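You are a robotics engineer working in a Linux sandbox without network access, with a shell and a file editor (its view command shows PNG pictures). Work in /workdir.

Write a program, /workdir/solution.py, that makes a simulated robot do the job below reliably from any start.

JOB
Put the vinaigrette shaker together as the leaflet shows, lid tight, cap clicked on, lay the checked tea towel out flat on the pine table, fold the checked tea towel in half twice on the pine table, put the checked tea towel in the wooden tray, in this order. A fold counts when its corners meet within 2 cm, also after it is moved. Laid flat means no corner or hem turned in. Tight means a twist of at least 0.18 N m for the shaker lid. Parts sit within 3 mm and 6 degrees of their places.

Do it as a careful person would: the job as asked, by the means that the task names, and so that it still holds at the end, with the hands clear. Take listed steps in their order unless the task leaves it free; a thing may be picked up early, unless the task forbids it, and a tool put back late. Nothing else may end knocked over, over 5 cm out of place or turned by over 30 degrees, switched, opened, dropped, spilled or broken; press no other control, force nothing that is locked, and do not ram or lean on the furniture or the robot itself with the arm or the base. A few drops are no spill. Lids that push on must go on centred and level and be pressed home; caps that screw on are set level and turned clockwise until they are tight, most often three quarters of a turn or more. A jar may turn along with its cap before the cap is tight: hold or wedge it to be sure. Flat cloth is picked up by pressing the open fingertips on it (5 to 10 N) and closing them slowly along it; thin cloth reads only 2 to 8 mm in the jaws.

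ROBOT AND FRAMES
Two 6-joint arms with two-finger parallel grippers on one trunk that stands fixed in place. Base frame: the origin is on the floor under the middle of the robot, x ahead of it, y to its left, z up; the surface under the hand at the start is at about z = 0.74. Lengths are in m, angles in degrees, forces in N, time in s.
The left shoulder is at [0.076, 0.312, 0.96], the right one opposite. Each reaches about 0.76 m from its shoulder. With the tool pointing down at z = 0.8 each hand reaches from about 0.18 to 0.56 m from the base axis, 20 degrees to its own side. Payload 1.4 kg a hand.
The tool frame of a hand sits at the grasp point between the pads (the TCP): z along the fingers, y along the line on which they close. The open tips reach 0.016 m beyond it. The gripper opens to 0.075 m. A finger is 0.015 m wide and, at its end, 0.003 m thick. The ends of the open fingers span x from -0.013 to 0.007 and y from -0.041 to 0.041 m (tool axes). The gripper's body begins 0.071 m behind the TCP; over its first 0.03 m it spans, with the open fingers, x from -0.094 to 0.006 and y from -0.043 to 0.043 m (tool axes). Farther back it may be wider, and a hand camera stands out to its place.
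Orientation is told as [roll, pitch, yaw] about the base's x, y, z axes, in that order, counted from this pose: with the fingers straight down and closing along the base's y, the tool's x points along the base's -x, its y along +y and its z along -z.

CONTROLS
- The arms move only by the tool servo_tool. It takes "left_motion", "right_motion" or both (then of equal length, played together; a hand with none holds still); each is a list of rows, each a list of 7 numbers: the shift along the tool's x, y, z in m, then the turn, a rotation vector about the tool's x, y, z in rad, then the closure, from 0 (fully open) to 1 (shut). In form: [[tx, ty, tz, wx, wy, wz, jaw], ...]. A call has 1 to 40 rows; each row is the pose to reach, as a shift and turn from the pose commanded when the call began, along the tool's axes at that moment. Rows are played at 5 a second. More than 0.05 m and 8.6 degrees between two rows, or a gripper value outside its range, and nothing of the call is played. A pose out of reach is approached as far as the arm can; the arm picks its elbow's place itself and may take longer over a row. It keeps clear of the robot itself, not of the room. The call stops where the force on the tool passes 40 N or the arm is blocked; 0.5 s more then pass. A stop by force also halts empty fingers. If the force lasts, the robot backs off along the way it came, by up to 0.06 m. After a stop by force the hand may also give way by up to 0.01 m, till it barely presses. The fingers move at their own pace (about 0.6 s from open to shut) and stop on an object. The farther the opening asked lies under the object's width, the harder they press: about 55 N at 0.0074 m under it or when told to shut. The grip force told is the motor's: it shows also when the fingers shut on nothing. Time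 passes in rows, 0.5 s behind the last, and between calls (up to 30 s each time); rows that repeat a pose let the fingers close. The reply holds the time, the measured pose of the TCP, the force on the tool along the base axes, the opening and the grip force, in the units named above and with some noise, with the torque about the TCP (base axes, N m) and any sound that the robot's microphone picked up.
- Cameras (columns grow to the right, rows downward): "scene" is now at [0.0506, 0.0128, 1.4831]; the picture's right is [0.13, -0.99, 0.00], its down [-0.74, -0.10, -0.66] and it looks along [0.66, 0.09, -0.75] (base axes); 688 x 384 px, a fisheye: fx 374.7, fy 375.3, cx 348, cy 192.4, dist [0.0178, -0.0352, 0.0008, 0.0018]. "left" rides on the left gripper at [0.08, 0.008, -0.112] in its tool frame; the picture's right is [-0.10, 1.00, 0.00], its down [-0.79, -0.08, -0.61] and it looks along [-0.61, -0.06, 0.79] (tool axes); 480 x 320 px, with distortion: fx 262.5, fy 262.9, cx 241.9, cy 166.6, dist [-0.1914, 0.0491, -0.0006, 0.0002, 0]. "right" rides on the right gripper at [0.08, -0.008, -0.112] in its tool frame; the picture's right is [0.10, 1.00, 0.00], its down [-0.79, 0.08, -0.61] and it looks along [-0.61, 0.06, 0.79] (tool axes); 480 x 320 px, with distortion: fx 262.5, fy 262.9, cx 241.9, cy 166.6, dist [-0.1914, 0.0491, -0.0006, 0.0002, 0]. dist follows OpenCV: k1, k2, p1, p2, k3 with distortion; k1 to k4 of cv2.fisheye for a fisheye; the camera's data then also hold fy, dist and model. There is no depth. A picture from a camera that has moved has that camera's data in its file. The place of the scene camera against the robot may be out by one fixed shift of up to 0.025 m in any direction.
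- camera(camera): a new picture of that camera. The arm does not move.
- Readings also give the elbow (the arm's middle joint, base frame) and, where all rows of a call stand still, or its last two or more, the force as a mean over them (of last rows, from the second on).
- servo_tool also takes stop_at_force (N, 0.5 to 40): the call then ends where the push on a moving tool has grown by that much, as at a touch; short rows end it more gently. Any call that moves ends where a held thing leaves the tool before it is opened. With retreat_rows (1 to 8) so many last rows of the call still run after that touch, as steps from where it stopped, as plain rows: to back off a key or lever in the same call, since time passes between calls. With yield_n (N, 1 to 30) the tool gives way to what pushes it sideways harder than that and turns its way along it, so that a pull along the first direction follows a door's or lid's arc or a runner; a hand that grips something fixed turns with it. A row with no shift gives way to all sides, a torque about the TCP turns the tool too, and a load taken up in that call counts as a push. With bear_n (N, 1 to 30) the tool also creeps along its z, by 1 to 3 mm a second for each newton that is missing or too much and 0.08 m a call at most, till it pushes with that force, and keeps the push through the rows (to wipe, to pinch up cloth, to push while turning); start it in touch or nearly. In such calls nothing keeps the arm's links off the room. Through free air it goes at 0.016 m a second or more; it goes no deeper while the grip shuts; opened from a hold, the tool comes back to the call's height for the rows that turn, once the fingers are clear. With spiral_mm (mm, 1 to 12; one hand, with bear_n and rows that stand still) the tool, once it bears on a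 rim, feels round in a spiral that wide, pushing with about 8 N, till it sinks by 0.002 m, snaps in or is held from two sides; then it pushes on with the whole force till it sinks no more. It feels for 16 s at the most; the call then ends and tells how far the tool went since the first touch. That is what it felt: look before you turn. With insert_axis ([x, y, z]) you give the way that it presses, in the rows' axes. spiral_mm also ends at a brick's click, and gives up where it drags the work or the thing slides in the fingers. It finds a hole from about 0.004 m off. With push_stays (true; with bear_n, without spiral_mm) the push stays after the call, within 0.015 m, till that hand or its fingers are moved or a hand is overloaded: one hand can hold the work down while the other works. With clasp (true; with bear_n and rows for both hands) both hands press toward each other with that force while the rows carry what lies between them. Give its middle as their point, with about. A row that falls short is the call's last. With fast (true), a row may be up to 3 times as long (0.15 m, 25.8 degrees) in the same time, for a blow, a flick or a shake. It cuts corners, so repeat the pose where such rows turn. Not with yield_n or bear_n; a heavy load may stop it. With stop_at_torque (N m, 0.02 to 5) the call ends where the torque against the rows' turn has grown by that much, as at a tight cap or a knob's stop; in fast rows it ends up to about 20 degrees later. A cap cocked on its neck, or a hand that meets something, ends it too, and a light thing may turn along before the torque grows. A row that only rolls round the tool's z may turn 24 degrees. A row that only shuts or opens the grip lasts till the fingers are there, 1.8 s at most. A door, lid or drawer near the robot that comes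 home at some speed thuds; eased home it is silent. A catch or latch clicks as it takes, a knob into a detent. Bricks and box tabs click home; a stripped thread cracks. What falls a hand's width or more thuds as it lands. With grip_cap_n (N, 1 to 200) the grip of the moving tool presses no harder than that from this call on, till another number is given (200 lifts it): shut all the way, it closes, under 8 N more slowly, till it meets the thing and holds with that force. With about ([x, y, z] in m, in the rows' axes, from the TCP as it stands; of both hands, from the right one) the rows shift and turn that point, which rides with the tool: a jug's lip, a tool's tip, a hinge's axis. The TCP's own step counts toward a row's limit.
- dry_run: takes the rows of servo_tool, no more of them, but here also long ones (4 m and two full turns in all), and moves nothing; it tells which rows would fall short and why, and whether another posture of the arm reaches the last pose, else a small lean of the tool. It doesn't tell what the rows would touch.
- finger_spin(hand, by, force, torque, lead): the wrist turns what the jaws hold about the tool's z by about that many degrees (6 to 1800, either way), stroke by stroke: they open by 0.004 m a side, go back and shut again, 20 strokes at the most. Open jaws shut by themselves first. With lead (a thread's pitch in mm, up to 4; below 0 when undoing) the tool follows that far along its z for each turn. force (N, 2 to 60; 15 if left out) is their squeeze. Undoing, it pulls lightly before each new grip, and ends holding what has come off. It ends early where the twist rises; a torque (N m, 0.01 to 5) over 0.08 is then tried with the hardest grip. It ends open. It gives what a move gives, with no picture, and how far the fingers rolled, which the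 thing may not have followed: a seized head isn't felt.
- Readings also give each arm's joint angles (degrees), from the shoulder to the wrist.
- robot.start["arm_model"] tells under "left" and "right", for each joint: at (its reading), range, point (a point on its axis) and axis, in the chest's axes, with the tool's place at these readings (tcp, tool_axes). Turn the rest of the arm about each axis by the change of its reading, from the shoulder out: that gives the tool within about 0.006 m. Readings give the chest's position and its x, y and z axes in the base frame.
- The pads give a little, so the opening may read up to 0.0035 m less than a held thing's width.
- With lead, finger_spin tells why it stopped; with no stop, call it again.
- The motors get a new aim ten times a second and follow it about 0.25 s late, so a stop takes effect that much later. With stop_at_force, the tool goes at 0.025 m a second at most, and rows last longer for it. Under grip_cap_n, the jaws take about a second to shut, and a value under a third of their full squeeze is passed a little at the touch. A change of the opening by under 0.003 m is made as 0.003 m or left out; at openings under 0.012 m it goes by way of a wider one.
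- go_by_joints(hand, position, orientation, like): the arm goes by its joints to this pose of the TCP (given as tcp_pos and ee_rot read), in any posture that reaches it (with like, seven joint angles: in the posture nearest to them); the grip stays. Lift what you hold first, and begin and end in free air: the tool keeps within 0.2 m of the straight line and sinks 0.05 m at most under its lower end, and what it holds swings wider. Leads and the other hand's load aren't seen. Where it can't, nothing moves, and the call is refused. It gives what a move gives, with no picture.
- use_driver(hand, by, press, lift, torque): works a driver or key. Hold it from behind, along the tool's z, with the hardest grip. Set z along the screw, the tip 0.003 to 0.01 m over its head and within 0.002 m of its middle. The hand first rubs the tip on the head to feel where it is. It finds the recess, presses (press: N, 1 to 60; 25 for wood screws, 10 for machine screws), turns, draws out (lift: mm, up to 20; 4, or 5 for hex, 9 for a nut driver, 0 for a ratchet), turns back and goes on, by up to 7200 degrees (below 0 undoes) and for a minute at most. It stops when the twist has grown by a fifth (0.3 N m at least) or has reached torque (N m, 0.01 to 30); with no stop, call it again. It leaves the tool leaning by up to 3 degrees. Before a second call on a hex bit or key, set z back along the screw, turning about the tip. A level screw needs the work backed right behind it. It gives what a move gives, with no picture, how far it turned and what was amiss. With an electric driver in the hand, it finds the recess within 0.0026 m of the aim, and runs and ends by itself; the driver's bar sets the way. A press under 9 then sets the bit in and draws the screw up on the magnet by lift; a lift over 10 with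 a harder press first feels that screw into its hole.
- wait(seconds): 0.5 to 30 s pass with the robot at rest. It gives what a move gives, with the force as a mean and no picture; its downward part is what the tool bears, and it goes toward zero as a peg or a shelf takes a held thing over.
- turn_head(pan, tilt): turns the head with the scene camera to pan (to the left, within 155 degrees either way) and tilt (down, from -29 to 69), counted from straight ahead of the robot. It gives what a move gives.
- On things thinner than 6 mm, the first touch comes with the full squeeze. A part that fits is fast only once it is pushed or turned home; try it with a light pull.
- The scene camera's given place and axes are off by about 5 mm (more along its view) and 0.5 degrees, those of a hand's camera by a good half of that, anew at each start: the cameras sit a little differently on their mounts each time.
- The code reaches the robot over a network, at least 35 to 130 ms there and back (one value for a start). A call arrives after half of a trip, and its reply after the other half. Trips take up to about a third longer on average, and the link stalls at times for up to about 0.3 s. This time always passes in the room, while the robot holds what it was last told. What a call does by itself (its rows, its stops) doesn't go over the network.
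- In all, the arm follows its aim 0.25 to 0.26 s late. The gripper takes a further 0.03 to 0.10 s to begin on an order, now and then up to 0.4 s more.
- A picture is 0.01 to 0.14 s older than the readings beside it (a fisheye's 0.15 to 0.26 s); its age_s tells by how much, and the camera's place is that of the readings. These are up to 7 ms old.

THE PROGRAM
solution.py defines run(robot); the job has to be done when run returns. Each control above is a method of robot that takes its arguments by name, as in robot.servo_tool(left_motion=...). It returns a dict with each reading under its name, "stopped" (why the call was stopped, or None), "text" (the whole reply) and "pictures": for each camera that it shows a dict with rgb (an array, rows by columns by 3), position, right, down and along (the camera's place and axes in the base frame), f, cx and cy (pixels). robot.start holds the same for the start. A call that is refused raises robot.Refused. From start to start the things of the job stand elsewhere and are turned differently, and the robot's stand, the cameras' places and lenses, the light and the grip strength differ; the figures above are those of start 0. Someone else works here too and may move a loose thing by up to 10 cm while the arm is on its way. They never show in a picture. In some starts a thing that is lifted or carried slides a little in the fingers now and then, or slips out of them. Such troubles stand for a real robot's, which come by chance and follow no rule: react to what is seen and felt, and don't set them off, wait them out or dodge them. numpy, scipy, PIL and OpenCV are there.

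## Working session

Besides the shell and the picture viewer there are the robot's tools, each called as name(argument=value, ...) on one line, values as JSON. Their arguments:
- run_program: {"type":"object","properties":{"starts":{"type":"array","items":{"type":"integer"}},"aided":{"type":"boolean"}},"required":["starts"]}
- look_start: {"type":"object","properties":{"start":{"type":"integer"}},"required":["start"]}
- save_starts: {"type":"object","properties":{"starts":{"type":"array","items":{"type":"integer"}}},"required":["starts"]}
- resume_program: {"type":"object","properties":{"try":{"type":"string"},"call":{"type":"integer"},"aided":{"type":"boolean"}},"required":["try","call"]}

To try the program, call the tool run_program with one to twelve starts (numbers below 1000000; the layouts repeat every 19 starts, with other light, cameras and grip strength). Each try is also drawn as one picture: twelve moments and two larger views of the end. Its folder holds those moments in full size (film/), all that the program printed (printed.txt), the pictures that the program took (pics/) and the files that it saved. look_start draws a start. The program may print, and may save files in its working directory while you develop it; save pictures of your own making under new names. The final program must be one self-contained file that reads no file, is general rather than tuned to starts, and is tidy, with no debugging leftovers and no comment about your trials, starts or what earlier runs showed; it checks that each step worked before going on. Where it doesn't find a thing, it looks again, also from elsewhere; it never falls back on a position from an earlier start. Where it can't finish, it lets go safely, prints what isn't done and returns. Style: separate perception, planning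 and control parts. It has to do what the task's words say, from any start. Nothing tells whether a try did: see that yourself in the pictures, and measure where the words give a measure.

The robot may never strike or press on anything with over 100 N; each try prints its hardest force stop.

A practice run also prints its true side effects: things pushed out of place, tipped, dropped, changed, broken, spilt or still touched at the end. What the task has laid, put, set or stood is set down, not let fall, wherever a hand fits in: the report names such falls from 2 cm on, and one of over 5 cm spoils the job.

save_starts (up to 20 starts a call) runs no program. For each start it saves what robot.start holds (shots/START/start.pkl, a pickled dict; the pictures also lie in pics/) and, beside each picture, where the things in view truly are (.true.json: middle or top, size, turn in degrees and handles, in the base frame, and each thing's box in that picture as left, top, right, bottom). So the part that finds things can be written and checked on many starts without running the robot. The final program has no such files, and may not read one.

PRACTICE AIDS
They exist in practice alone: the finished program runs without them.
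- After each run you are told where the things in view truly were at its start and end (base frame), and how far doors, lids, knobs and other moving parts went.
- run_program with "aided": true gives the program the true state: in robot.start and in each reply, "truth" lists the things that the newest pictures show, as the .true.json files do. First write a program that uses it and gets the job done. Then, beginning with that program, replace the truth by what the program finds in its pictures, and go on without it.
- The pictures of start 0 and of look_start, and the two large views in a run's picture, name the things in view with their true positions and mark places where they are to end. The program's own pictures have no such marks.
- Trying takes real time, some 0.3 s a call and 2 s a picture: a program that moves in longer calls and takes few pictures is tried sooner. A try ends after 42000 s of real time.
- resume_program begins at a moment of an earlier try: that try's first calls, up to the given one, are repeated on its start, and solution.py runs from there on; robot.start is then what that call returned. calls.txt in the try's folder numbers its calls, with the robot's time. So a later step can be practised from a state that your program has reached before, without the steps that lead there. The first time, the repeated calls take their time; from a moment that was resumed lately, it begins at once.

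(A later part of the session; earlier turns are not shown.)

```bash
cd /workdir/dev; ./tr.sh 027_start44 33 150 | grep -v "  s:" | cut -c1-170; echo; ./tr.sh 027_start43 33 200 | grep -A3 -B3 TROUB | cut -c1-170; ./tr.sh 027_start45 55 85 | cut -c1-170; grep -h -A1 "twist\|heard" ../runs/027_start4[035]/trace.txt | cut -c1-100
```

```text
[33] calibrated [0.1 0.3 0.5 0.7 1.8 -0.7 5.6 -3.2 0.8 -1.7 0.1 3.6 -0.4 -0.1 -0.1 0.5 1.1 -0.2 -0.8 -0.7 2.8 -1.8 -3.9 13.3 0.2 3. -2.5 0. -0.2 -0.2 2.7 2.5 10.7
0.2 0.8 0.1 12.3 -2.9 -0.7 8.2 -20.2 0.2] [[128, 102], [107, 108, 110, 121, 108, 104], [33, 14, 52, 103, 60, 79, 46, 80]]
[33] find lid 0.9217 0.895 [0.29 0.323 0.766] 2.272e-05
[33] find strainer 0.9427 0.9574 [0.453 0.319 0.754] 0.0001363
[33] find bottle 0.6538 0.5909 [0.508 0.117 0.768] 89.99
[33] find bottle 0.5591 0.4262 [0.493 0.135 0.768] 89.75
[33] find bottle 0.5163 0.3925 [0.519 0.103 0.768] 89.88
[33] find cap 0.9411 0.9405 [0.22 0.064 0.748] 6.936e-06
[33] checkpoint cal
[37] located bottle 0.5545 [0.511 0.12 0.766] 88.27 err [3. 0.3 -0.8] t88/90
[39] last look 0.4863 [-0.342 -5.701 -5.523]
[42] gripped 0.0543 [-0.799 1.289 -3.512]
[54] lowered [-0.349 0.369 -4.499] [-0.48 -0.98 7.31]
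[62] located bottle 0.5565 [0.369 0.434 0.768] 89.72 err [-4.9 0.6 0.2] t90/90
[64] last look 0.4028 [-0.703 3.251 -1.289]
[69] gripped 0.0547 [0.934 1.078 0.453]
[73] held 0.4219 [5.553 -0.23 8.855] 3.728 err [-0.2 -0.6 -0.8] t4/2
[83] lowered [7.723 -3.391 1.272] [-1.17 0.23 5.72]
[86] bottle[0.377, 0.131, 0.8]t0y100 strainer[0.455, 0.32, 0.754]t0y-33 lid[0.29, 0.324, 0.766]t0y-97 cap[0.221, 0.067, 0.748]t0y73
[86] checkpoint s0
[91] located bottle 0.1526 [0.359 0.142 0.8] 0.000295 err [-18. 10.8 0.1] t0/0
[101] find bottle 0.5602 0.565 [0.378 0.13 0.8] 0.0005272
[101] find bottle 0.4605 0.3729 [0.372 0.129 0.802] 5.334
[101] find bottle 0.4366 0.5611 [0.378 0.13 0.8] 0.0005078
[105] located bottle 0.7309 [0.379 0.131 0.8] 0.0006515 err [1.6 0.1 -0.2] t0/0
[109] located strainer 0.8631 [0.453 0.323 0.754] 3.344e-05 err [-1.7 2.8 -0.5] t0/0
[111] last look 0.8863 [-2.087 -1.475 -0.63]
[115] gripped 0.0475 [-1.537 0.837 -2.743]
[117] > heard: thud | stopped in row 6 (left hand): the held thing left the tool; the commanded pose is now the measured one
[117] TROUBLE put the strainer in stopped in row 6 (left hand): the held thing left the tool; the commanded pose is now the measured one
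[123] located bottle 0.7305 [0.378 0.131 0.8] 0.0005393 err [1.3 0.3 -0.2] t0/0
[133] find strainer 0.3862 0.253 [0.339 -0.179 0.747] 3.97e-05
[133] find strainer 0.3721 0.4563 [0.308 -0.164 0.747] 2.244e-05
[133] find strainer 0.2811 0.3882 [0.509 -0.073 0.747] 5.318e-05
[138] located strainer 0.1989 [0.313 -0.165 0.747] 1.325e-05 err [-141.3 -649.7 0.] t0/180
[149] find strainer 0.4197 0.2538 [0.337 -0.178 0.747] 2.992e-05
[149] find strainer 0.4161 0.4695 [0.306 -0.163 0.747] 4.036e-05
[149] find strainer 0.2665 0.3756 [0.509 -0.073 0.747] 4.561e-05

  s: 2.4
[43] gripped 0.0546 [-0.661 2.193 -1.194]
[45] > stopped in row 5 (left hand): the held thing left the tool; the commanded pose is now the measured one
[45] TROUBLE stand the bottle up stopped in row 5 (left hand): the held thing left the tool; the commanded pose is now the measured one
[57] find bottle 0.8107 0.6234 [0.616 0.168 0.768] 89.51
[57] find bottle 0.579 0.464 [0.593 0.172 0.767] 88.2
[57] find bottle 0.5296 0.6202 [0.616 0.168 0.769] 89.25
--
  s: 5.7 2.0
[156] gripped 0.0577 [2.029 0.978 0.193]
[158] > heard: thud | stopped in row 6 (left hand): the held thing left the tool; the commanded pose is now the measured one
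[158] TROUBLE put the lid on stopped in row 6 (left hand): the held thing left the tool; the commanded pose is now the measured one
[164] located bottle with the strainer 0.9187 [0.389 0.132 0.803] 0.0001095 err [-1.1 1. -0.1] t0/0
[174] find lid 0.7334 0.9231 [0.336 0.415 0.759] 6.486e-05
[178] located lid 0.9277 [0.335 0.415 0.759] 0.0001003 err [-0.9 0.4 0.1] t0/0
[55] bottle[0.315, 0.07, 0.8]t0y38 strainer[0.397, 0.331, 0.754]t0y-109 lid[0.308, 0.271, 0.766]t0y86 cap[0.28, 0.192, 0.753]t20y-58
[55] checkpoint s0
[60] located bottle 0.7373 [0.314 0.069 0.8] 0.00119 err [-1.4 -1.1 0.4] t0/0
[64] located strainer 0.8715 [0.394 0.331 0.754] 5.903e-05 err [-2.8 0.1 -0.3] t0/0
[66] last look 0.1588 [6.382 -8.035 0.204]
[66] TROUBLE put the strainer in the strainer is no longer where it was
[73] located bottle 0.7558 [0.314 0.069 0.8] 0.001164 err [-0.8 -0.5 0.4] t0/0
[77] located strainer 0.1045 [0.393 0.328 0.752] 15.19 err [24.1 45.3 -2.4] t15/0
[221] twist 28.2 [0.29 0.21]
[222] twist 31.17 [0.55 0.48]
[228] held 0.8239 [ 5.858  0.033 49.453] 1.981 err [-3.1 -0.8  1.4] t3/1
--
[275]    > heard: snap
[275] pushed [ 0.903  1.749 -2.197] [ 0.85 -0.79 15.18]
--
[158]    > heard: thud | stopped in row 6 (left hand): the held thing left the tool; the commanded p
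[158] TROUBLE put the lid on stopped in row 6 (left hand): the held thing left the tool; the command
--
[247] twist -66.07 [0.08 0.16]
[250] twist -51.94 [0.07 0.15]
[251] twist -47.67 [0.04 0.15]
[256] twist -25.28 [0.1  0.15]
[268] twist 26.68 [0.28 0.22]
[269] twist 29.95 [0.47 0.45]
[275] held 0.8253 [ 5.007  0.002 53.89 ] 3.053 err [-2.3 -1.5  0.9] t2/0
--
[317]    > heard: snap
[317] pushed [ 0.395  2.473 -2.275] [-1.76 -2.11 16.83]
--
[223] twist 26.05 [0.17 0.1 ]
[224] twist 29.35 [0.43 0.35]
[230] held 0.8415 [ 5.119  0.058 49.549] 2.072 err [-4.   0.3  0.8] t3/2
--
[271]    > heard: snap
[271] pushed [-0.967  1.473 -1.94 ] [ 1.52 -0.1  16.52]
```

```bash
cd /workdir/dev; python3 v1.py 027_start44 108,135 3; python3 q5.py 027_start44 114 119; python3 q5.py 027_start43 43 46;python3 q5.py 027_start43 156 159
```

```text
[109, 111, 121, 123, 125, 127, 129, 131, 133, 135]
114 5 [ 3.26 46.9  86.98 44.85 -1.8   4.16] [0.4519, 0.3203, 0.7726] [-0.3, -1.1, 1.4] [-0.12, -0.37, 1.09]
115 8 [ 3.35 47.16 87.11 44.45 -1.8   4.15] [0.4518, 0.3209, 0.7702] [0.6, -1.3, 4.5] [0.14, -0.73, 2.02]
116 7 [ 3.35 43.06 84.52 51.25 -1.79  4.15] [0.4515, 0.3209, 0.8099] [-0.1, -0.9, -2.1] [-0.34, -0.13, -1.58]
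117 6 [ 3.23 36.54 65.87 76.   -1.72  4.03] [0.4516, 0.3202, 0.9366] [0.8, -0.1, -2.2] None
118 3 [ 3.18 36.53 65.99 75.81 -1.82  4.08] [0.452, 0.3196, 0.9361] [0.5, 0.5, 0.6] [0.06, -0.26, -0.2]
119 15 [ 55.28  -5.78 103.88  70.36  -4.44  15.75] [0.2038, 0.5058, 1.0032] [2.7, 1.1, 0.8] [1.55, 1.4, 1.16]
43 8 [-11.6   57.49  68.28  33.53   2.    -4.49] [0.5703, 0.1977, 0.7671] [-0.5, 0.5, 4.3] [-0.31, 0.26, 3.13]
44 7 [-11.57  55.34  64.94  40.41   1.95  -4.41] [0.567, 0.1985, 0.7971] [0.4, 1.1, -2.2] [-0.39, 0.27, -2.4]
45 6 [-11.45  46.1   53.14  56.13   1.88  -4.32] [0.572, 0.1985, 0.9262] [0.4, 0.4, -0.1] None
46 3 [-11.4   46.1   53.13  56.13   1.86  -4.27] [0.5721, 0.1989, 0.9262] [-0.8, 0.3, -0.5] [-0.77, 0.26, -0.36]
156 8 [ 33.11  31.03 122.15  33.02  -7.54 -44.57] [0.3095, 0.4001, 0.7646] [1.1, -0.1, 3.7] [0.75, -0.17, 3.69]
157 7 [ 33.08  25.16 120.78  40.97  -7.39 -44.41] [0.3059, 0.3982, 0.8001] [-0.2, -0.3, -2.8] [-0.12, -0.15, -1.93]
158 6 [ 32.84  11.44 105.08  69.71  -7.38 -44.33] [0.3079, 0.3983, 0.9329] [1.1, -0.8, -0.9] None
159 3 [ 32.81  11.34 105.17  69.64  -7.45 -44.38] [0.308, 0.3979, 0.933] [0.1, -1.1, -0.5] [0.26, 0.08, -0.25]
```

View /workdir/view/a.png

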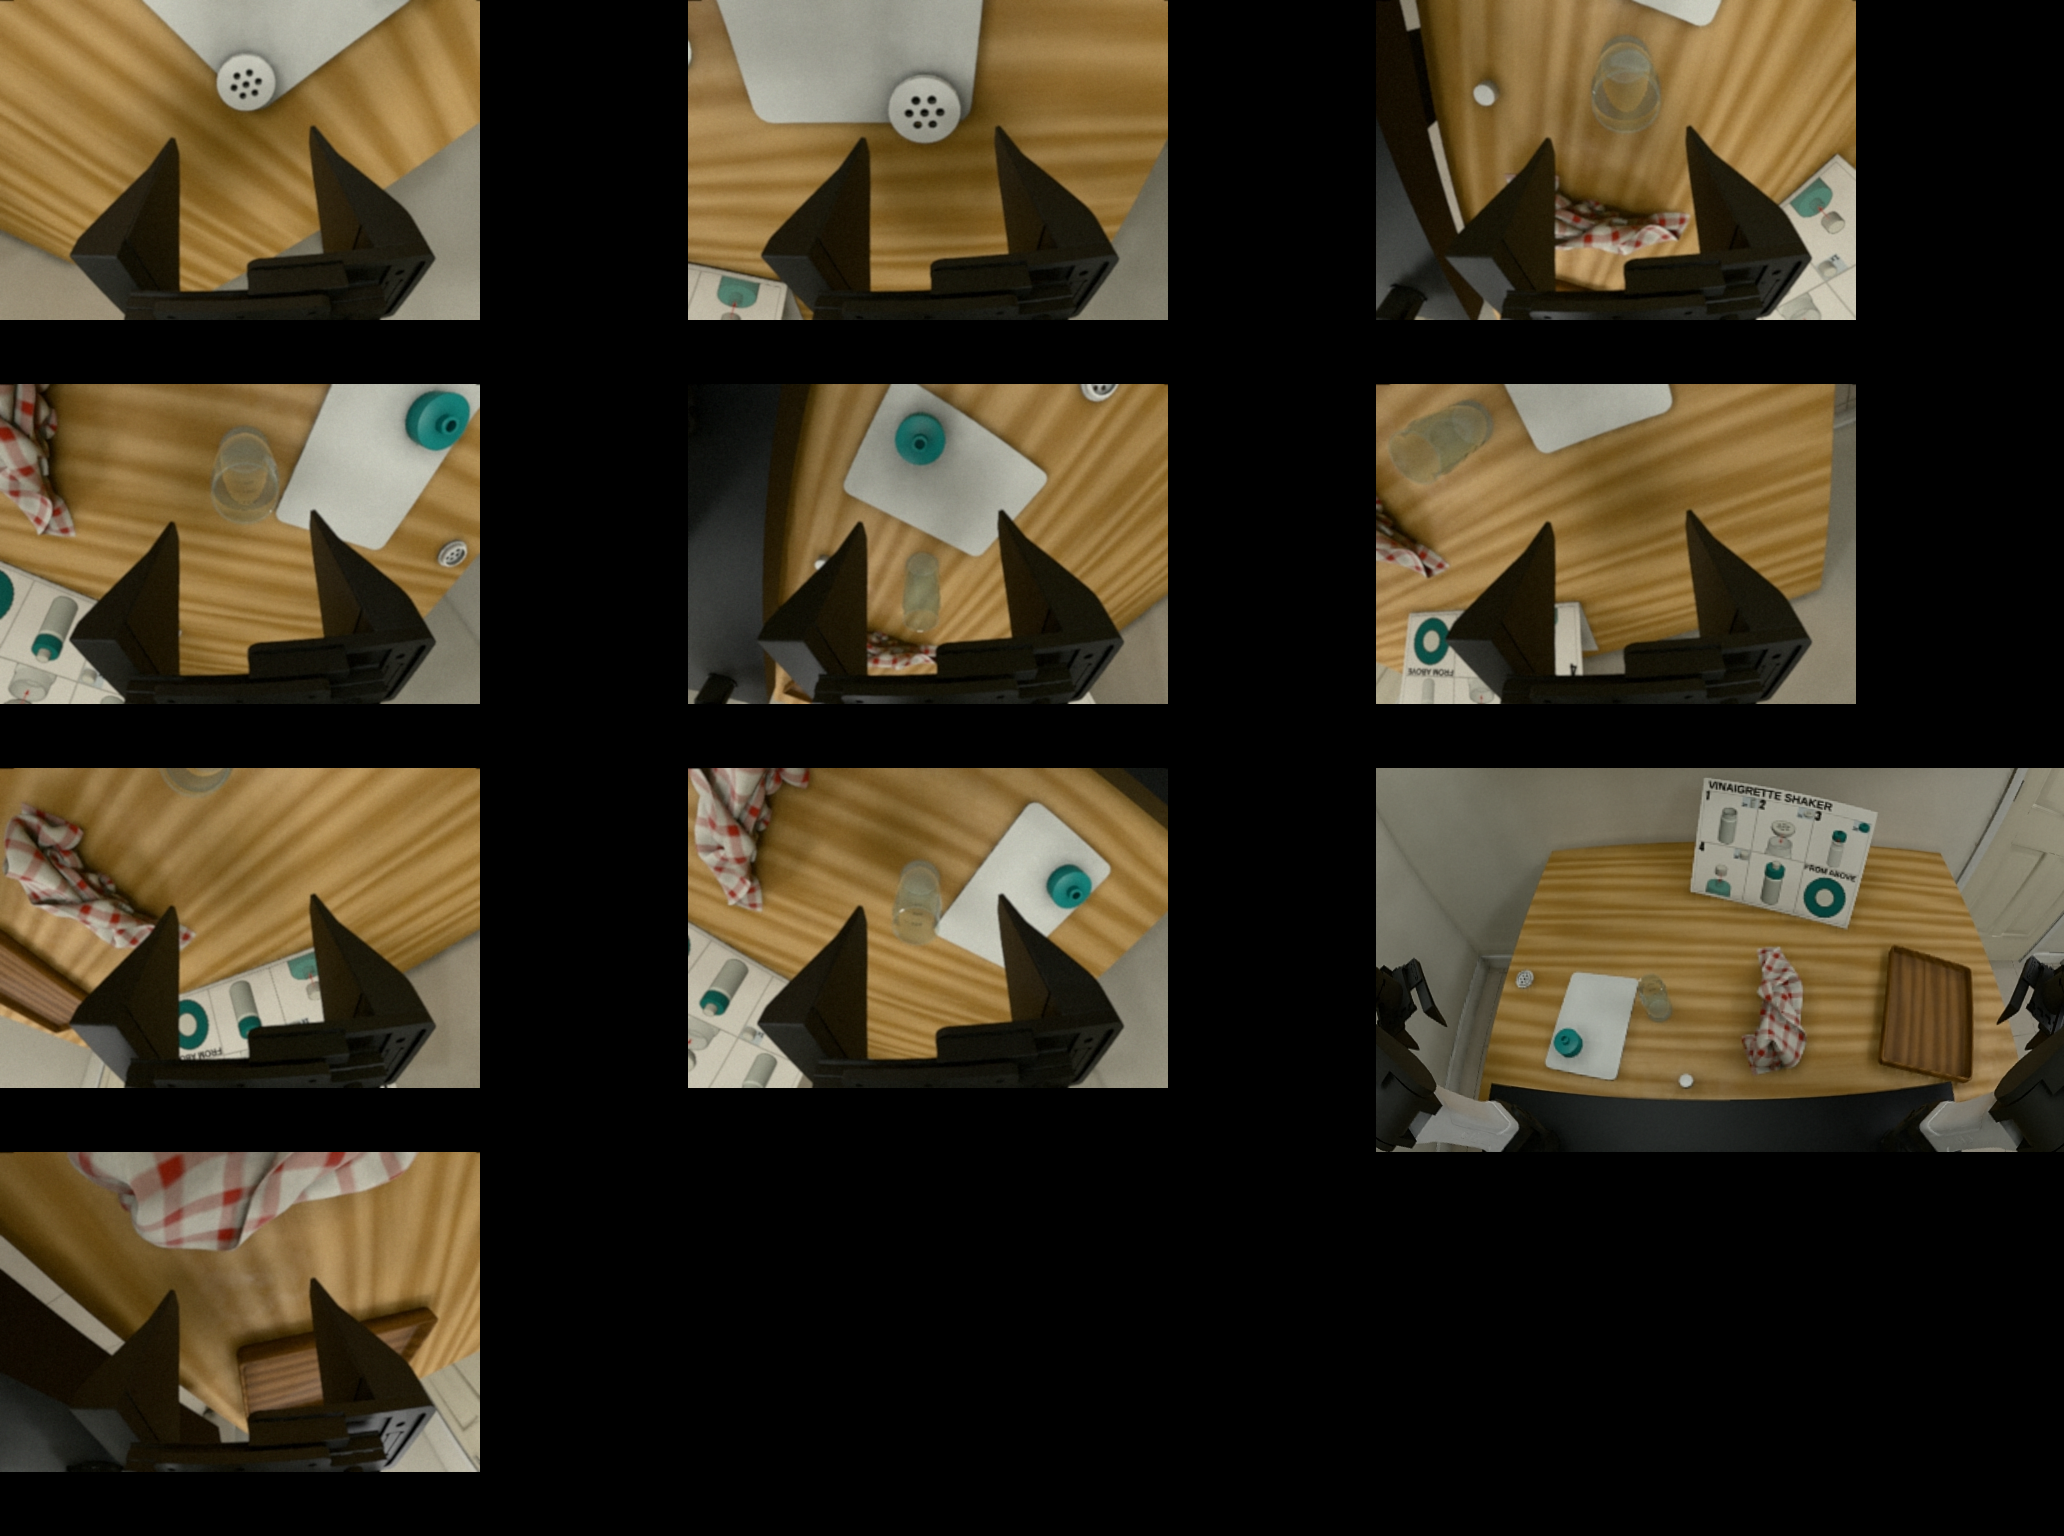

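```bash
cd /workdir/dev; cat data.py; cat > q6.py <<'E'
from env import *
import data
for s in range(19,38):
    run=('014' if s<29 else '020')+f'_start{s}'
    L=load_log(run); v=L['views'][0]; T={}
    for w in L['views']: T.update(w.truth)
    b,t,tw=T['prep board'],T.get('wooden tray') or T['linen tray'],T['checked tea towel']
    B=Slab(vec(b['centre'][:2]),b['yaw']+90,BOARD_SIZE); R=Slab(vec(t['centre'][:2]),t['yaw']+90,TRAY_SIZE)
    lay=Layout(v,B,R); P=WORKTOP.points(0); leaf=P[lay.leaflet]
    obst=np.vstack([B.outline(0.01)[0],R.outline(0.01)[0],leaf[:,:2],np.c_[np.full(100,0.14),np.linspace(-0.6,0.4,100)]])
    res=[]
    for size,xs,yaws in (((0.335,0.455),np.arange(0.37,0.43,0.01),range(-20,21,4)),((0.455,0.335),np.arange(0.37,0.43,0.01),range(-20,21,4))):
        best_=max((Slab(vec(x,y),a,size).distance(obst).min()-abs(a)*1e-4,x,y,a) for x in xs for y in np.arange(-0.3,0.1,0.005) for a in yaws)
        res.append(np.round(best_,3))
    print(s%19,'leaf',leaf[:,0].min().round(2),leaf[:,1].min().round(2),leaf[:,1].max().round(2),'alongY',res[0],'alongX',res[1],'size',tw.get('size'),'c3',tw['own_corners'][3][:2])
E
python3 q6.py
```

```text
from env import *
import os
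NAMES=('vinaigrette shaker','strainer insert','shaker lid','spout cap')
def datasets(which=None):
    for s in which or range(19,38):
        L=load_log(f"{'014' if s<29 else '020'}_start{s}"); V=L['views']
        n,blob=L['states']['cal']; arms,err,extra=unplain(pickle.loads(blob)); board=extra if isinstance(extra,Slab) else extra[0]
        for i,v in enumerate(V[1:12]): v.hand=arms[1 if i<5 else 0].chain.true_pose(v.q,arms[1 if i<5 else 0].errors)
        yield s,board,V,arms
def crop(v,p,size=0.09,out=200):
    c=v.project(vec(p)); r=size/2*v.focal[0]/norm(vec(p)-v.pose.p); k=out/(2*r)
    M=np.array([[k,0,out/2-k*c[0]],[0,k,out/2-k*c[1]]]); return cv2.warpAffine(v.rgb,M,(out,out),flags=cv2.INTER_CUBIC),M
0 leaf 0.61 -0.4 0.05 alongY [ 0.025  0.41  -0.095  0.   ] alongX [ 0.004  0.38  -0.015  0.   ] size None c3 [0.552, -0.01]
1 leaf 0.65 -0.41 0.06 alongY [ 0.02   0.41  -0.075 -8.   ] alongX [ 0.025  0.41  -0.02  -4.   ] size None c3 [0.544, -0.13]
2 leaf 0.67 -0.23 0.23 alongY [-0.002  0.42  -0.03  -8.   ] alongX [0.034 0.41  0.005 0.   ] size None c3 [0.614, -0.011]
3 leaf 0.62 -0.32 0.14 alongY [ 0.028  0.42  -0.095  0.   ] alongX [ 0.012  0.38  -0.02   0.   ] size None c3 [0.595, -0.111]
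4 leaf 0.6 -0.31 0.16 alongY [ 0.028  0.4   -0.095  0.   ] alongX [ 0.002  0.37  -0.01   0.   ] size None c3 [0.556, -0.156]
5 leaf 0.66 -0.19 0.27 alongY [ 0.032  0.42  -0.065 -8.   ] alongX [0.028 0.4   0.005 0.   ] size None c3 [0.57, -0.007]
6 leaf 0.6 -0.41 0.08 alongY [ 0.038  0.42  -0.085 -8.   ] alongX [ 0.02   0.39  -0.005  0.   ] size None c3 [0.537, -0.089]
7 leaf 0.65 -0.27 0.2 alongY [  0.01   0.41  -0.07 -12.  ] alongX [ 0.022  0.39  -0.015  0.   ] size None c3 [0.501, -0.062]
8 leaf 0.67 -0.24 0.22 alongY [ 0.037  0.42  -0.1    0.   ] alongX [ 0.032  0.4   -0.035  0.   ] size None c3 [0.552, -0.065]
9 leaf 0.62 -0.24 0.23 alongY [ 0.019  0.42  -0.005 -4.   ] alongX [0.012 0.38  0.055 0.   ] size None c3 [0.577, -0.024]
10 leaf 0.62 -0.38 0.1 alongY [ 0.037  0.41  -0.1    0.   ] alongX [ 0.018  0.39  -0.025  0.   ] size None c3 [0.585, -0.033]
11 leaf 0.62 -0.24 0.24 alongY [ 0.024  0.42  -0.085  4.   ] alongX [ 0.012  0.38  -0.03   0.   ] size None c3 [0.549, -0.107]
12 leaf 0.59 -0.41 0.05 alongY [ 0.014  0.38  -0.085  4.   ] alongX [-0.006  0.37   0.     0.   ] size None c3 [0.57, -0.023]
13 leaf 0.62 -0.13 0.35 alongY [0.022 0.42  0.015 0.   ] alongX [0.012 0.38  0.08  0.   ] size None c3 [0.561, -0.004]
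14 leaf 0.67 -0.42 0.04 alongY [ 0.013  0.42  -0.15   0.   ] alongX [ 0.032  0.4   -0.11   0.   ] size None c3 [0.542, -0.084]
15 leaf 0.64 -0.28 0.19 alongY [ 0.039  0.4   -0.08   8.   ] alongX [ 0.018  0.39  -0.02   0.   ] size None c3 [0.581, -0.08]
16 leaf 0.6 -0.4 0.09 alongY [ 0.008  0.37  -0.18   4.   ] alongX [ 0.002  0.37  -0.11   0.   ] size None c3 [0.609, -0.188]
17 leaf 0.62 -0.22 0.25 alongY [ 0.003  0.42  -0.07   4.   ] alongX [ 0.012  0.38  -0.02   0.   ] size None c3 [0.555, -0.071]
18 leaf 0.62 -0.38 0.08 alongY [ 0.007  0.42  -0.17   0.   ] alongX [ 0.012  0.38  -0.12   0.   ] size None c3 [0.553, -0.144]
```

```bash
cd /workdir; ls runs/012_start4 runs/012_start4/pics | head -40; ls runs/013_start4/pics | head -30
```

```text
runs/012_start4:
calls.txt
film
film.png
log.pkl
pics
printed.txt
solution.py

runs/012_start4/pics:
064_scene.json
064_scene.png
065_scene.json
065_scene.png
072_right.json
072_right.png
074_right.json
074_right.png
077_right.json
077_right.png
080_right.json
080_right.png
082_right.json
082_right.png
089_left.json
089_left.png
091_left.json
091_left.png
094_left.json
094_left.png
096_left.json
096_left.png
098_left.json
098_left.png
099_scene.json
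099_scene.png
000_left.json
000_left.png
000_right.json
000_right.png
000_scene.json
000_scene.png
005_scene.json
005_scene.png
008_left.json
008_left.png
012_left.json
012_left.png
016_left.json
016_left.png
020_left.json
020_left.png
024_left.json
024_left.png
028_left.json
028_left.png
032_left.json
032_left.png
036_left.json
036_left.png
040_left.json
040_left.png
044_left.json
044_left.png
048_left.json
048_left.png
```

View /workdir/runs/012_start4/film.png

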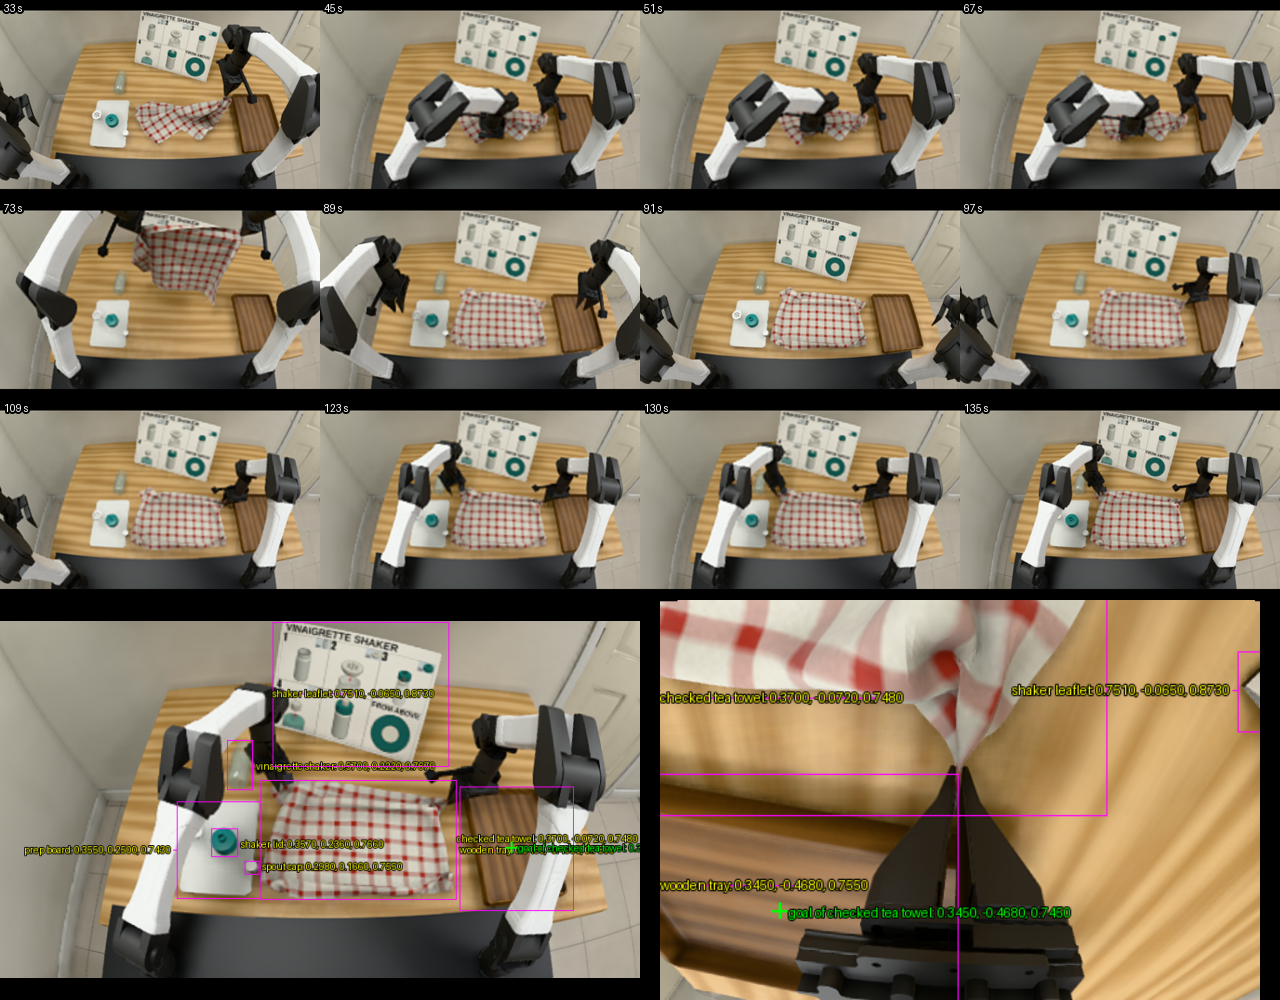

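```bash
cd /workdir/dev; cat > src/26_cloth.py <<'E'


TOWEL_SIZE = (0.455, 0.33)
CLOTH = Grid((0.15, 0.72), (-0.76, 0.45), 0.002)


@dataclass
class Corner:
    """A corner of the cloth's outline: its tip, its bisector and the angle between its sides."""
    tip: np.ndarray
    inward: np.ndarray
    angle: float


def contour_of(mask, grid):
    """The outline of a mask, anticlockwise, with a point every millimetre."""
    contours, _ = cv2.findContours(mask.astype(np.uint8), cv2.RETR_EXTERNAL, cv2.CHAIN_APPROX_NONE)
    if not contours or cv2.contourArea(max(contours, key=len)) * grid.cell ** 2 < 4e-4:
        return np.zeros((0, 2))
    points = ndimage.gaussian_filter1d(grid.place(max(contours, key=len)[:, 0, ::-1]), 1.2, axis=0, mode="wrap")
    points = np.vstack([points, points[:1]])
    marks = np.r_[0, np.cumsum(norm(np.diff(points, axis=0)))]
    points = np.array([np.interp(np.arange(0, marks[-1], 0.001), marks, column) for column in points.T]).T
    return points if cross2(points, np.roll(points, -1, 0)).sum() > 0 else points[::-1]


def line_through(points):
    """A point on the line that fits the points best, and its direction from first to last."""
    way = np.linalg.svd(points - points.mean(0), full_matrices=False)[2][0]
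    return points.mean(0), way * np.sign(way @ (points[-1] - points[0]))


def corners_of(contour, reach=30, bluntest=135):
    """The jutting corners of a contour, judged by `reach` millimetres of each side."""
    if len(contour) < 3 * reach:
        return []
    back, ahead = (unit(np.roll(contour, shift, 0) - contour) for shift in (reach, -reach))
    angles = np.degrees(np.arctan2(cross2(ahead, back), (ahead * back).sum(1))) % 360
    corners = []
    for index in np.flatnonzero((angles == ndimage.minimum_filter1d(angles, reach + 1, mode="wrap")) & (angles < bluntest)):
        (a, u), (b, v) = (line_through(contour.take(index + way * np.arange(6, reach + 1), 0, mode="wrap"))
                          for way in (1, -1))
        tip = a + u * cross2(b - a, v) / max(cross2(u, v), 1e-6)
        tip = tip if norm(tip - contour[index]) < 0.007 else contour[index]
        corners.append(Corner(vec(tip, TABLE), vec(unit(ahead[index] + back[index]), 0), angles[index]))
    return corners


class Cloth:
    """The towel as one view shows it, taken to lie on the table."""

    def __init__(self, view, layout, grid=CLOTH):
        self.view, self.grid = view, grid
        self.mask = layout.towel(view, grid)
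        self.contour = contour_of(self.mask, grid)
        self.area = self.mask.sum() * grid.cell ** 2
        clear = grown(view.from_above((~Colours(view).dark).astype(np.float32), grid) > 0.9, -round(0.008 / grid.cell))
        clear[[0, -1]] = clear[:, [0, -1]] = False
        self.corners = [corner for corner in corners_of(contour_of(self.mask, grid))
                        if ndimage.map_coordinates(grown(clear, -2), grid.cells(corner.tip)[:, None], order=0)[0]]

    def corner_near(self, guess, within):
        """The corner that is most like an expected one, or None."""
        return best((norm(corner.tip - guess.tip) + angle_between(corner.inward, guess.inward) / 3000, corner)
                    for corner in self.corners
                    if norm(corner.tip - guess.tip) < within and angle_between(corner.inward, guess.inward) < 60)


def patch(point, reach=0.1):
    return Grid((point[0] - reach, point[0] + reach), (point[1] - reach, point[1] + reach), 0.001)
E
cat > src/32_cloth_planning.py <<'E'


TIPS = vec(-0.001, 0, 0.016)


def tips_at(point, axes):
    """The tool's pose in which the fingertips stand on a point."""
    return Pose(point - axes @ TIPS + UP * 0.007 * abs(axes[2, 0]), axes)


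def plan_pinch(arm, point, yaws, room, gap):
    """A pose with both fingertips level on a point, at one of the yaws, a list of (cost, yaw)."""
    options = []
    for (cost, yaw), pitch in itertools.product(yaws, (0, 8, -8, 16, -16, 24, -24, 32, -32, 40)):
        pose = tips_at(point, tool_axes(yaw, pitch))
        options.append((cost + abs(pitch) / 16 + awkwardness(arm, pose, room, gap), pose))
    return best(options)


def astride(corner, facing=None):
    """The yaws at which the fingers stand on either side of a corner; by choice with the camera
    over the cloth if `facing` is true, and on the other side if it is false."""
    inward = bearing(corner.inward)
    return [(abs(turn) / 12 + 6 * (facing is not None and facing != (side == 180)), inward + side + turn)
            for side in (0, 180) for turn in (0, 15, -15, 30, -30, 45, -45)]
E
cat > src/60_towel.py <<'E'


class ClothHandler:
    """Pinches, moves and lets go of cloth."""

    def __init__(self, rig, layout, parts):
        self.rig, self.layout = rig, layout
        self.room = Room(layout, parts, heap=False)

    def survey(self):
        return Cloth(self.rig.look(), self.layout)

    def pinch_corner(self, arm, corner, inset=0.018, gap=0.05, facing=None):
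        """Takes a corner between the fingers, after a look at it from close by."""
        rig = self.rig
        for rise in (0.05, None):
            pose = plan_pinch(arm, corner.tip + corner.inward * inset, astride(corner, facing), self.room, gap)
            if pose is None:
                raise Trouble(f"the {arm.name} hand cannot get at a corner of the towel")
            if rise:
                rig.travel(arm, overhead(arm, pose, pose.p[2] + rise), hold=3, gap=WIDEST, grip_cap_n=200)
                seen = Cloth(rig.look(arm), self.layout, patch(corner.tip)).corner_near(corner, 0.03)
                trace("corner", arm.name, corner.tip, seen and ((seen.tip - corner.tip) * 1000, seen.angle, angle_between(seen.inward, corner.inward)), towel_truth(seen or corner))  #DBG
                corner = seen or corner
        self.pinch(arm, pose, gap)

    def pinch(self, arm, pose, gap, force=7):
        rig = self.rig
        rig.straight({arm: pose.raised(0.014)}, pace=0.015, gap=gap)
        rig.settle({arm: pose.raised(0.014)}, within=0.0025)
        for height in np.arange(0.004, -0.012, -0.004):
            rig.straight({arm: pose.raised(height)}, pace=0.006, free=False)
            if arm.force[2] > 3:
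                break
        rig.follow({arm: [pose.raised(arm.pose.p[2] - pose.p[2])]}, push=-UP * force, least=3)
        trace("pressed", (arm.pose.p - pose.p) * 1000, arm.force, rotvec_of(arm.pose.R @ pose.R.T))  #DBG
        rig.grip([arm], 0, rows=8, hold=3)
        rig.straight({arm: pose.raised(0.025)}, pace=0.012)
        trace("pinched", arm.opening)  #DBG

    def carry(self, ways, pace=0.025, **options):
        """Takes the fingertips together along {arm: [(point, yaw)]}, leaning as they must."""
        routes = {}
        counts = np.max([np.ceil(norm(np.diff([arm.target.to_base(TIPS)] + [point for point, _ in way], axis=0)) / 0.04)
                         for arm, way in ways.items()], axis=0).astype(int)
        for arm, way in ways.items():
            last, routes[arm] = (arm.target.to_base(TIPS), bearing(arm.target.R[:, 1]) - 90), []
            for (point, yaw), count in zip(way, np.maximum(counts, 1)):
                for share in np.arange(1, count + 1) / count:
                    between = last[0] + (point - last[0]) * share
                    pose = reaching(arm, between + UP * 0.016, last[1] + wrap(yaw - last[1]) * share)
                    routes[arm].append(Pose(between - pose.R @ TIPS, pose.R))
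                last = (point, yaw)
        return self.rig.follow(routes, pace=pace, **options)

    def release(self, *arms, gap=0.045):
        self.rig.grip(arms, gap, rows=5, hold=3)
        self.rig.straight({arm: overhead(arm, arm.target, arm.target.p[2] + 0.04) for arm in arms}, pace=0.012)

    def withdraw(self, *arms):
        arms = arms or self.rig.arms
        self.rig.straight({arm: overhead(arm, arm.target) for arm in arms}, hold=0)
        park(self.rig, *arms)
E
cat >> dbg.py <<'E'
def towel_truth(corner=None):
    t = TRUTH.get('checked tea towel')
    if not t: return ''
    c = np.array(t['own_corners'])
    if corner is None: return f"open {t['lies_open']} top {t['top_z']} " + ' '.join(str(x) for x in c)
    k = norm((c - corner.tip)[:, :2]).argmin()
    return f'c{k} err {((corner.tip - c[k]) * 1000).round(0)}'
E
cat > x12.py <<'E'
def body(robot):
    rig=Rig(robot); layout,views=calibrate(rig); parts=find_parts((BOTTLE,STRAINER,LID,CAP),views,layout)
    job=ClothHandler(rig,layout,parts.values()); L,R=rig.arms; st=(layout,parts)
    checkpoint('cal',rig,st)
    cloth=job.survey(); tip=max(cloth.corners,key=lambda c:c.tip[0])
    job.pinch_corner(R,tip,facing=True); rig.look(R); checkpoint('tip',rig,st)
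    y=(layout.board.centre[1]+layout.tray.centre[1])/2+0.02
    p=R.target.p
    job.carry({R:[(vec(p[0]-0.04,p[1],0.9),0),(vec(0.42,y,1.1),0),(vec(0.40,y+0.04,1.34),0)]},hold=6); rig.look(); trace(towel_truth())
    job.carry({R:[(vec(0.39,y+0.05,1.30),-30),(vec(0.39,y-0.17,1.02),-90),(vec(0.39,y-0.36,0.85),-90)]},hold=3)
    cloth=job.survey(); trace(towel_truth(),level=0); checkpoint('fan',rig,st)
    for c in cloth.corners: trace(c.tip,round(c.angle),norm(c.tip-R.pose.to_base(TIPS)),towel_truth(c))
    c2=vec(TRUTH['checked tea towel']['own_corners'][2]); c=min(cloth.corners,key=lambda c:norm(c.tip-c2))
    if norm(c.tip-c2)>0.03: return
    job.pinch_corner(L,c,facing=True); rig.look(L); checkpoint('two',rig,st)
    a,b=L.target.p,R.target.p
    job.carry({L:[(vec(a[0],a[1]-0.02,0.9),20),(vec(0.33,y+0.17,1.12),45),(vec(0.31,y+0.19,1.12),45)],R:[(vec(b[0],b[1]+0.05,0.9),-70),(vec(0.33,y-0.17,1.12),-45),(vec(0.31,y-0.19,1.12),-45)]})
    for w in np.arange(0.195,0.24,0.005):
        job.carry({L:[(vec(0.31,y+w,1.12),45)],R:[(vec(0.31,y-w,1.12),-45)]},free=False); trace(2*w,L.pose.p[1]-R.pose.p[1],L.force,R.force)
        if R.force[1]-L.force[1]>5: break
    rig.look(); trace(towel_truth()); checkpoint('hung',rig,st); w-=0.003
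    way=[(0.22,1.10),(0.24,1.05),(0.40,0.88),(0.49,0.79),(0.545,0.748)]
    job.carry({L:[(vec(x,y+w,z),45) for x,z in way],R:[(vec(x,y-w,z),-45) for x,z in way]}); rig.look(); trace(towel_truth())
    job.release(L,R); job.withdraw(); job.survey(); trace(towel_truth(),level=0); checkpoint('laid',rig,st)
E
python3 build.py x12.py
```

```text
(no output)
```

run_program(starts=[19,21,23,26], aided=true)

```text
start 19: the program ran to its end; ended at 111 s after 48 calls; force stops 0; side effects: checked towel is still touched; picture: runs/028_start19/film.png
truly, at the start (base frame, m): vinaigrette shaker middle [0.379, 0.209, 0.807], turned 16.0 degrees; strainer insert middle [0.478, 0.251, 0.754], turned 120.0 degrees; shaker lid middle [0.338, 0.304, 0.766], turned -9.0 degrees; spout cap middle [0.278, 0.161, 0.753], turned -159.0 degrees; checked tea towel middle [0.366, -0.056, 0.764], its own corners [[0.399, -0.111, 0.741], [0.241, -0.029, 0.741], [0.31, -0.112, 0.751], [0.552, -0.01, 0.741]], 16% lying open; pine table top [0.535, -0.1, 0.74], turned -90.0 degrees; linen tray top [0.347, -0.467, 0.745], turned -91.0 degrees; prep board middle [0.356, 0.25, 0.743], turned -92.0 degrees
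truly, at the end (base frame, m): vinaigrette shaker middle [0.379, 0.209, 0.807], turned 16.0 degrees; strainer insert middle [0.478, 0.251, 0.754], turned 120.0 degrees; shaker lid middle [0.338, 0.304, 0.766], turned -9.0 degrees; spout cap middle [0.278, 0.161, 0.753], turned -159.0 degrees; checked tea towel middle [0.359, -0.21, 0.764], its own corners [[0.379, -0.206, 0.741], [0.36, -0.06, 0.743], [0.343, -0.09, 0.755], [0.387, -0.441, 0.846]], 31% lying open; pine table top [0.535, -0.1, 0.74], turned -90.0 degrees; linen tray top [0.347, -0.467, 0.745], turned -91.0 degrees; wooden tray middle [0.347, -0.467, 0.755], turned -91.0 degrees; prep board middle [0.356, 0.25, 0.743], turned -92.0 degrees
[48] open 0.31 top 0.861 [ 0.379 -0.206  0.741] [ 0.36  -0.06   0.743] [ 0.343 -0.09   0.755] [ 0.387 -0.441  0.846]
real 171 calls 48

start 21: the program ran to its end; ended at 111 s after 44 calls; force stops 0; side effects: checked towel is still touched; picture: runs/028_start21/film.png
truly, at the start (base frame, m): vinaigrette shaker middle [0.562, 0.237, 0.768], turned 83.0 degrees; strainer insert middle [0.364, 0.342, 0.754], turned 13.0 degrees; shaker lid middle [0.264, 0.346, 0.766], turned -23.0 degrees; spout cap middle [0.333, 0.216, 0.755], turned -74.0 degrees; checked tea towel middle [0.435, -0.066, 0.766], its own corners [[0.465, -0.124, 0.741], [0.314, -0.036, 0.741], [0.35, -0.122, 0.741], [0.614, -0.011, 0.741]], 16% lying open; pine table top [0.535, -0.05, 0.74], turned -90.0 degrees; linen tray top [0.325, -0.364, 0.745], turned -98.0 degrees; prep board middle [0.36, 0.299, 0.743], turned -93.0 degrees; wooden tray middle [0.325, -0.364, 0.755], turned -98.0 degrees
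truly, at the end (base frame, m): vinaigrette shaker middle [0.562, 0.237, 0.768], turned 83.0 degrees; strainer insert middle [0.364, 0.342, 0.754], turned 13.0 degrees; shaker lid middle [0.264, 0.346, 0.766], turned -23.0 degrees; spout cap middle [0.333, 0.216, 0.755], turned -74.0 degrees; checked tea towel middle [0.436, -0.064, 0.765], its own corners [[0.465, -0.125, 0.741], [0.314, -0.036, 0.741], [0.349, -0.122, 0.742], [0.604, -0.039, 0.741]], 15% lying open; pine table top [0.535, -0.05, 0.74], turned -90.0 degrees; shaker leaflet middle [0.773, -0.004, 0.873], turned -89.0 degrees; prep board middle [0.36, 0.299, 0.743], turned -93.0 degrees; wooden tray middle [0.325, -0.364, 0.755], turned -98.0 degrees
[44] Traceback (most recent call last):
  File "solution.py", line 2113, in debug_run
    try: body(robot)
         ~~~~^^^^^^^
  File "solution.py", line 2141, in body
    job.carry({R:[(vec(p[0]-0.04,p[1],0.9),0),(vec(0.42,y,1.1),0),(vec(0.40,y+0.04,1.34),0)]},hold=6); rig.look(); trace(towel_truth())
    ~~~~~~~~~^^^^^^^^^^^^^^^^^^^^^^^^^^^^^^^^^^^^^^^^^^^^^^^^^^^^^^^^^^^^^^^^^^^^^^^^^^^^^^^^^^^^^^^^
  File "solution.py", line 2044, in carry
    pose = reaching(arm, between + UP * 0.016, last[1] + wrap(yaw - last[1]) * share)
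  File "solution.py", line 1132, in reaching
    raise Trouble(f"the {arm.name} arm does not reach {np.round(point, 2)}")
<run_path>.Trouble: the right arm does not reach [0.4  0.03 1.36]

real 186 calls 44

start 23: the program ran to its end; ended at 99 s after 46 calls; force stops 0; side effects: checked towel is still touched; picture: runs/028_start23/film.png
truly, at the start (base frame, m): vinaigrette shaker middle [0.57, 0.222, 0.767], turned 89.0 degrees; strainer insert middle [0.386, 0.317, 0.754], turned -179.0 degrees; shaker lid middle [0.357, 0.236, 0.766], turned 172.0 degrees; spout cap middle [0.298, 0.166, 0.755], turned 30.0 degrees; checked tea towel middle [0.369, -0.174, 0.766], its own corners [[0.394, -0.236, 0.741], [0.241, -0.13, 0.741], [0.279, -0.227, 0.749], [0.556, -0.156, 0.741]], 17% lying open; pine table top [0.535, -0.1, 0.74], turned -90.0 degrees; linen tray top [0.345, -0.468, 0.745], turned -90.0 degrees; prep board middle [0.355, 0.25, 0.743], turned -90.0 degrees
truly, at the end (base frame, m): vinaigrette shaker middle [0.57, 0.222, 0.767], turned 89.0 degrees; strainer insert middle [0.386, 0.317, 0.754], turned -179.0 degrees; shaker lid middle [0.357, 0.236, 0.766], turned 172.0 degrees; spout cap middle [0.298, 0.166, 0.755], turned 30.0 degrees; checked tea towel middle [0.369, -0.174, 0.766], its own corners [[0.394, -0.236, 0.741], [0.241, -0.13, 0.741], [0.279, -0.227, 0.749], [0.553, -0.157, 0.766]], 16% lying open; pine table top [0.535, -0.1, 0.74], turned -90.0 degrees; shaker leaflet middle [0.751, -0.065, 0.873], turned -111.0 degrees; wooden tray middle [0.345, -0.468, 0.755], turned -90.0 degrees; prep board middle [0.355, 0.25, 0.743], turned -90.0 degrees
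[46] Traceback (most recent call last):
  File "solution.py", line 2113, in debug_run
    try: body(robot)
         ~~~~^^^^^^^
  File "solution.py", line 2141, in body
    job.carry({R:[(vec(p[0]-0.04,p[1],0.9),0),(vec(0.42,y,1.1),0),(vec(0.40,y+0.04,1.34),0)]},hold=6); rig.look(); trace(towel_truth())
    ~~~~~~~~~^^^^^^^^^^^^^^^^^^^^^^^^^^^^^^^^^^^^^^^^^^^^^^^^^^^^^^^^^^^^^^^^^^^^^^^^^^^^^^^^^^^^^^^^
  File "solution.py", line 2044, in carry
    pose = reaching(arm, between + UP * 0.016, last[1] + wrap(yaw - last[1]) * share)
  File "solution.py", line 1132, in reaching
    raise Trouble(f"the {arm.name} arm does not reach {np.round(point, 2)}")
<run_path>.Trouble: the right arm does not reach [ 0.4  -0.05  1.36]

real 143 calls 46

start 26: the program ran to its end; ended at 95 s after 44 calls; force stops 0; side effects: checked towel is still touched; picture: runs/028_start26/film.png
truly, at the start (base frame, m): vinaigrette shaker middle [0.412, 0.199, 0.807], turned 68.0 degrees; strainer insert middle [0.397, 0.331, 0.754], turned -109.0 degrees; shaker lid middle [0.308, 0.271, 0.766], turned 86.0 degrees; spout cap middle [0.28, 0.192, 0.753], turned -58.0 degrees; checked tea towel middle [0.34, -0.112, 0.767], its own corners [[0.363, -0.171, 0.741], [0.219, -0.064, 0.741], [0.258, -0.162, 0.745], [0.501, -0.062, 0.741]], 16% lying open; pine table top [0.535, -0.1, 0.74], turned -90.0 degrees; linen tray top [0.331, -0.417, 0.745], turned -102.0 degrees; prep board middle [0.312, 0.282, 0.743], turned -100.0 degrees; wooden tray middle [0.331, -0.417, 0.755], turned -102.0 degrees
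truly, at the end (base frame, m): vinaigrette shaker middle [0.412, 0.199, 0.807], turned 68.0 degrees; strainer insert middle [0.397, 0.331, 0.754], turned -109.0 degrees; shaker lid middle [0.308, 0.271, 0.766], turned 86.0 degrees; spout cap middle [0.28, 0.192, 0.753], turned -58.0 degrees; checked tea towel middle [0.344, -0.109, 0.767], its own corners [[0.364, -0.171, 0.741], [0.218, -0.064, 0.741], [0.258, -0.165, 0.744], [0.516, -0.052, 0.741]], 17% lying open; pine table top [0.535, -0.1, 0.74], turned -90.0 degrees; shaker leaflet middle [0.758, -0.026, 0.873], turned -87.0 degrees; wooden tray middle [0.331, -0.417, 0.755], turned -102.0 degrees; prep board middle [0.312, 0.282, 0.743], turned -100.0 degrees
[44] Traceback (most recent call last):
  File "solution.py", line 2113, in debug_run
    try: body(robot)
         ~~~~^^^^^^^
  File "solution.py", line 2141, in body
    job.carry({R:[(vec(p[0]-0.04,p[1],0.9),0),(vec(0.42,y,1.1),0),(vec(0.40,y+0.04,1.34),0)]},hold=6); rig.look(); trace(towel_truth())
    ~~~~~~~~~^^^^^^^^^^^^^^^^^^^^^^^^^^^^^^^^^^^^^^^^^^^^^^^^^^^^^^^^^^^^^^^^^^^^^^^^^^^^^^^^^^^^^^^^
  File "solution.py", line 2044, in carry
    pose = reaching(arm, between + UP * 0.016, last[1] + wrap(yaw - last[1]) * share)
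  File "solution.py", line 1132, in reaching
    raise Trouble(f"the {arm.name} arm does not reach {np.round(point, 2)}")
<run_path>.Trouble: the right arm does not reach [ 0.4  -0.01  1.36]

real 130 calls 44
```

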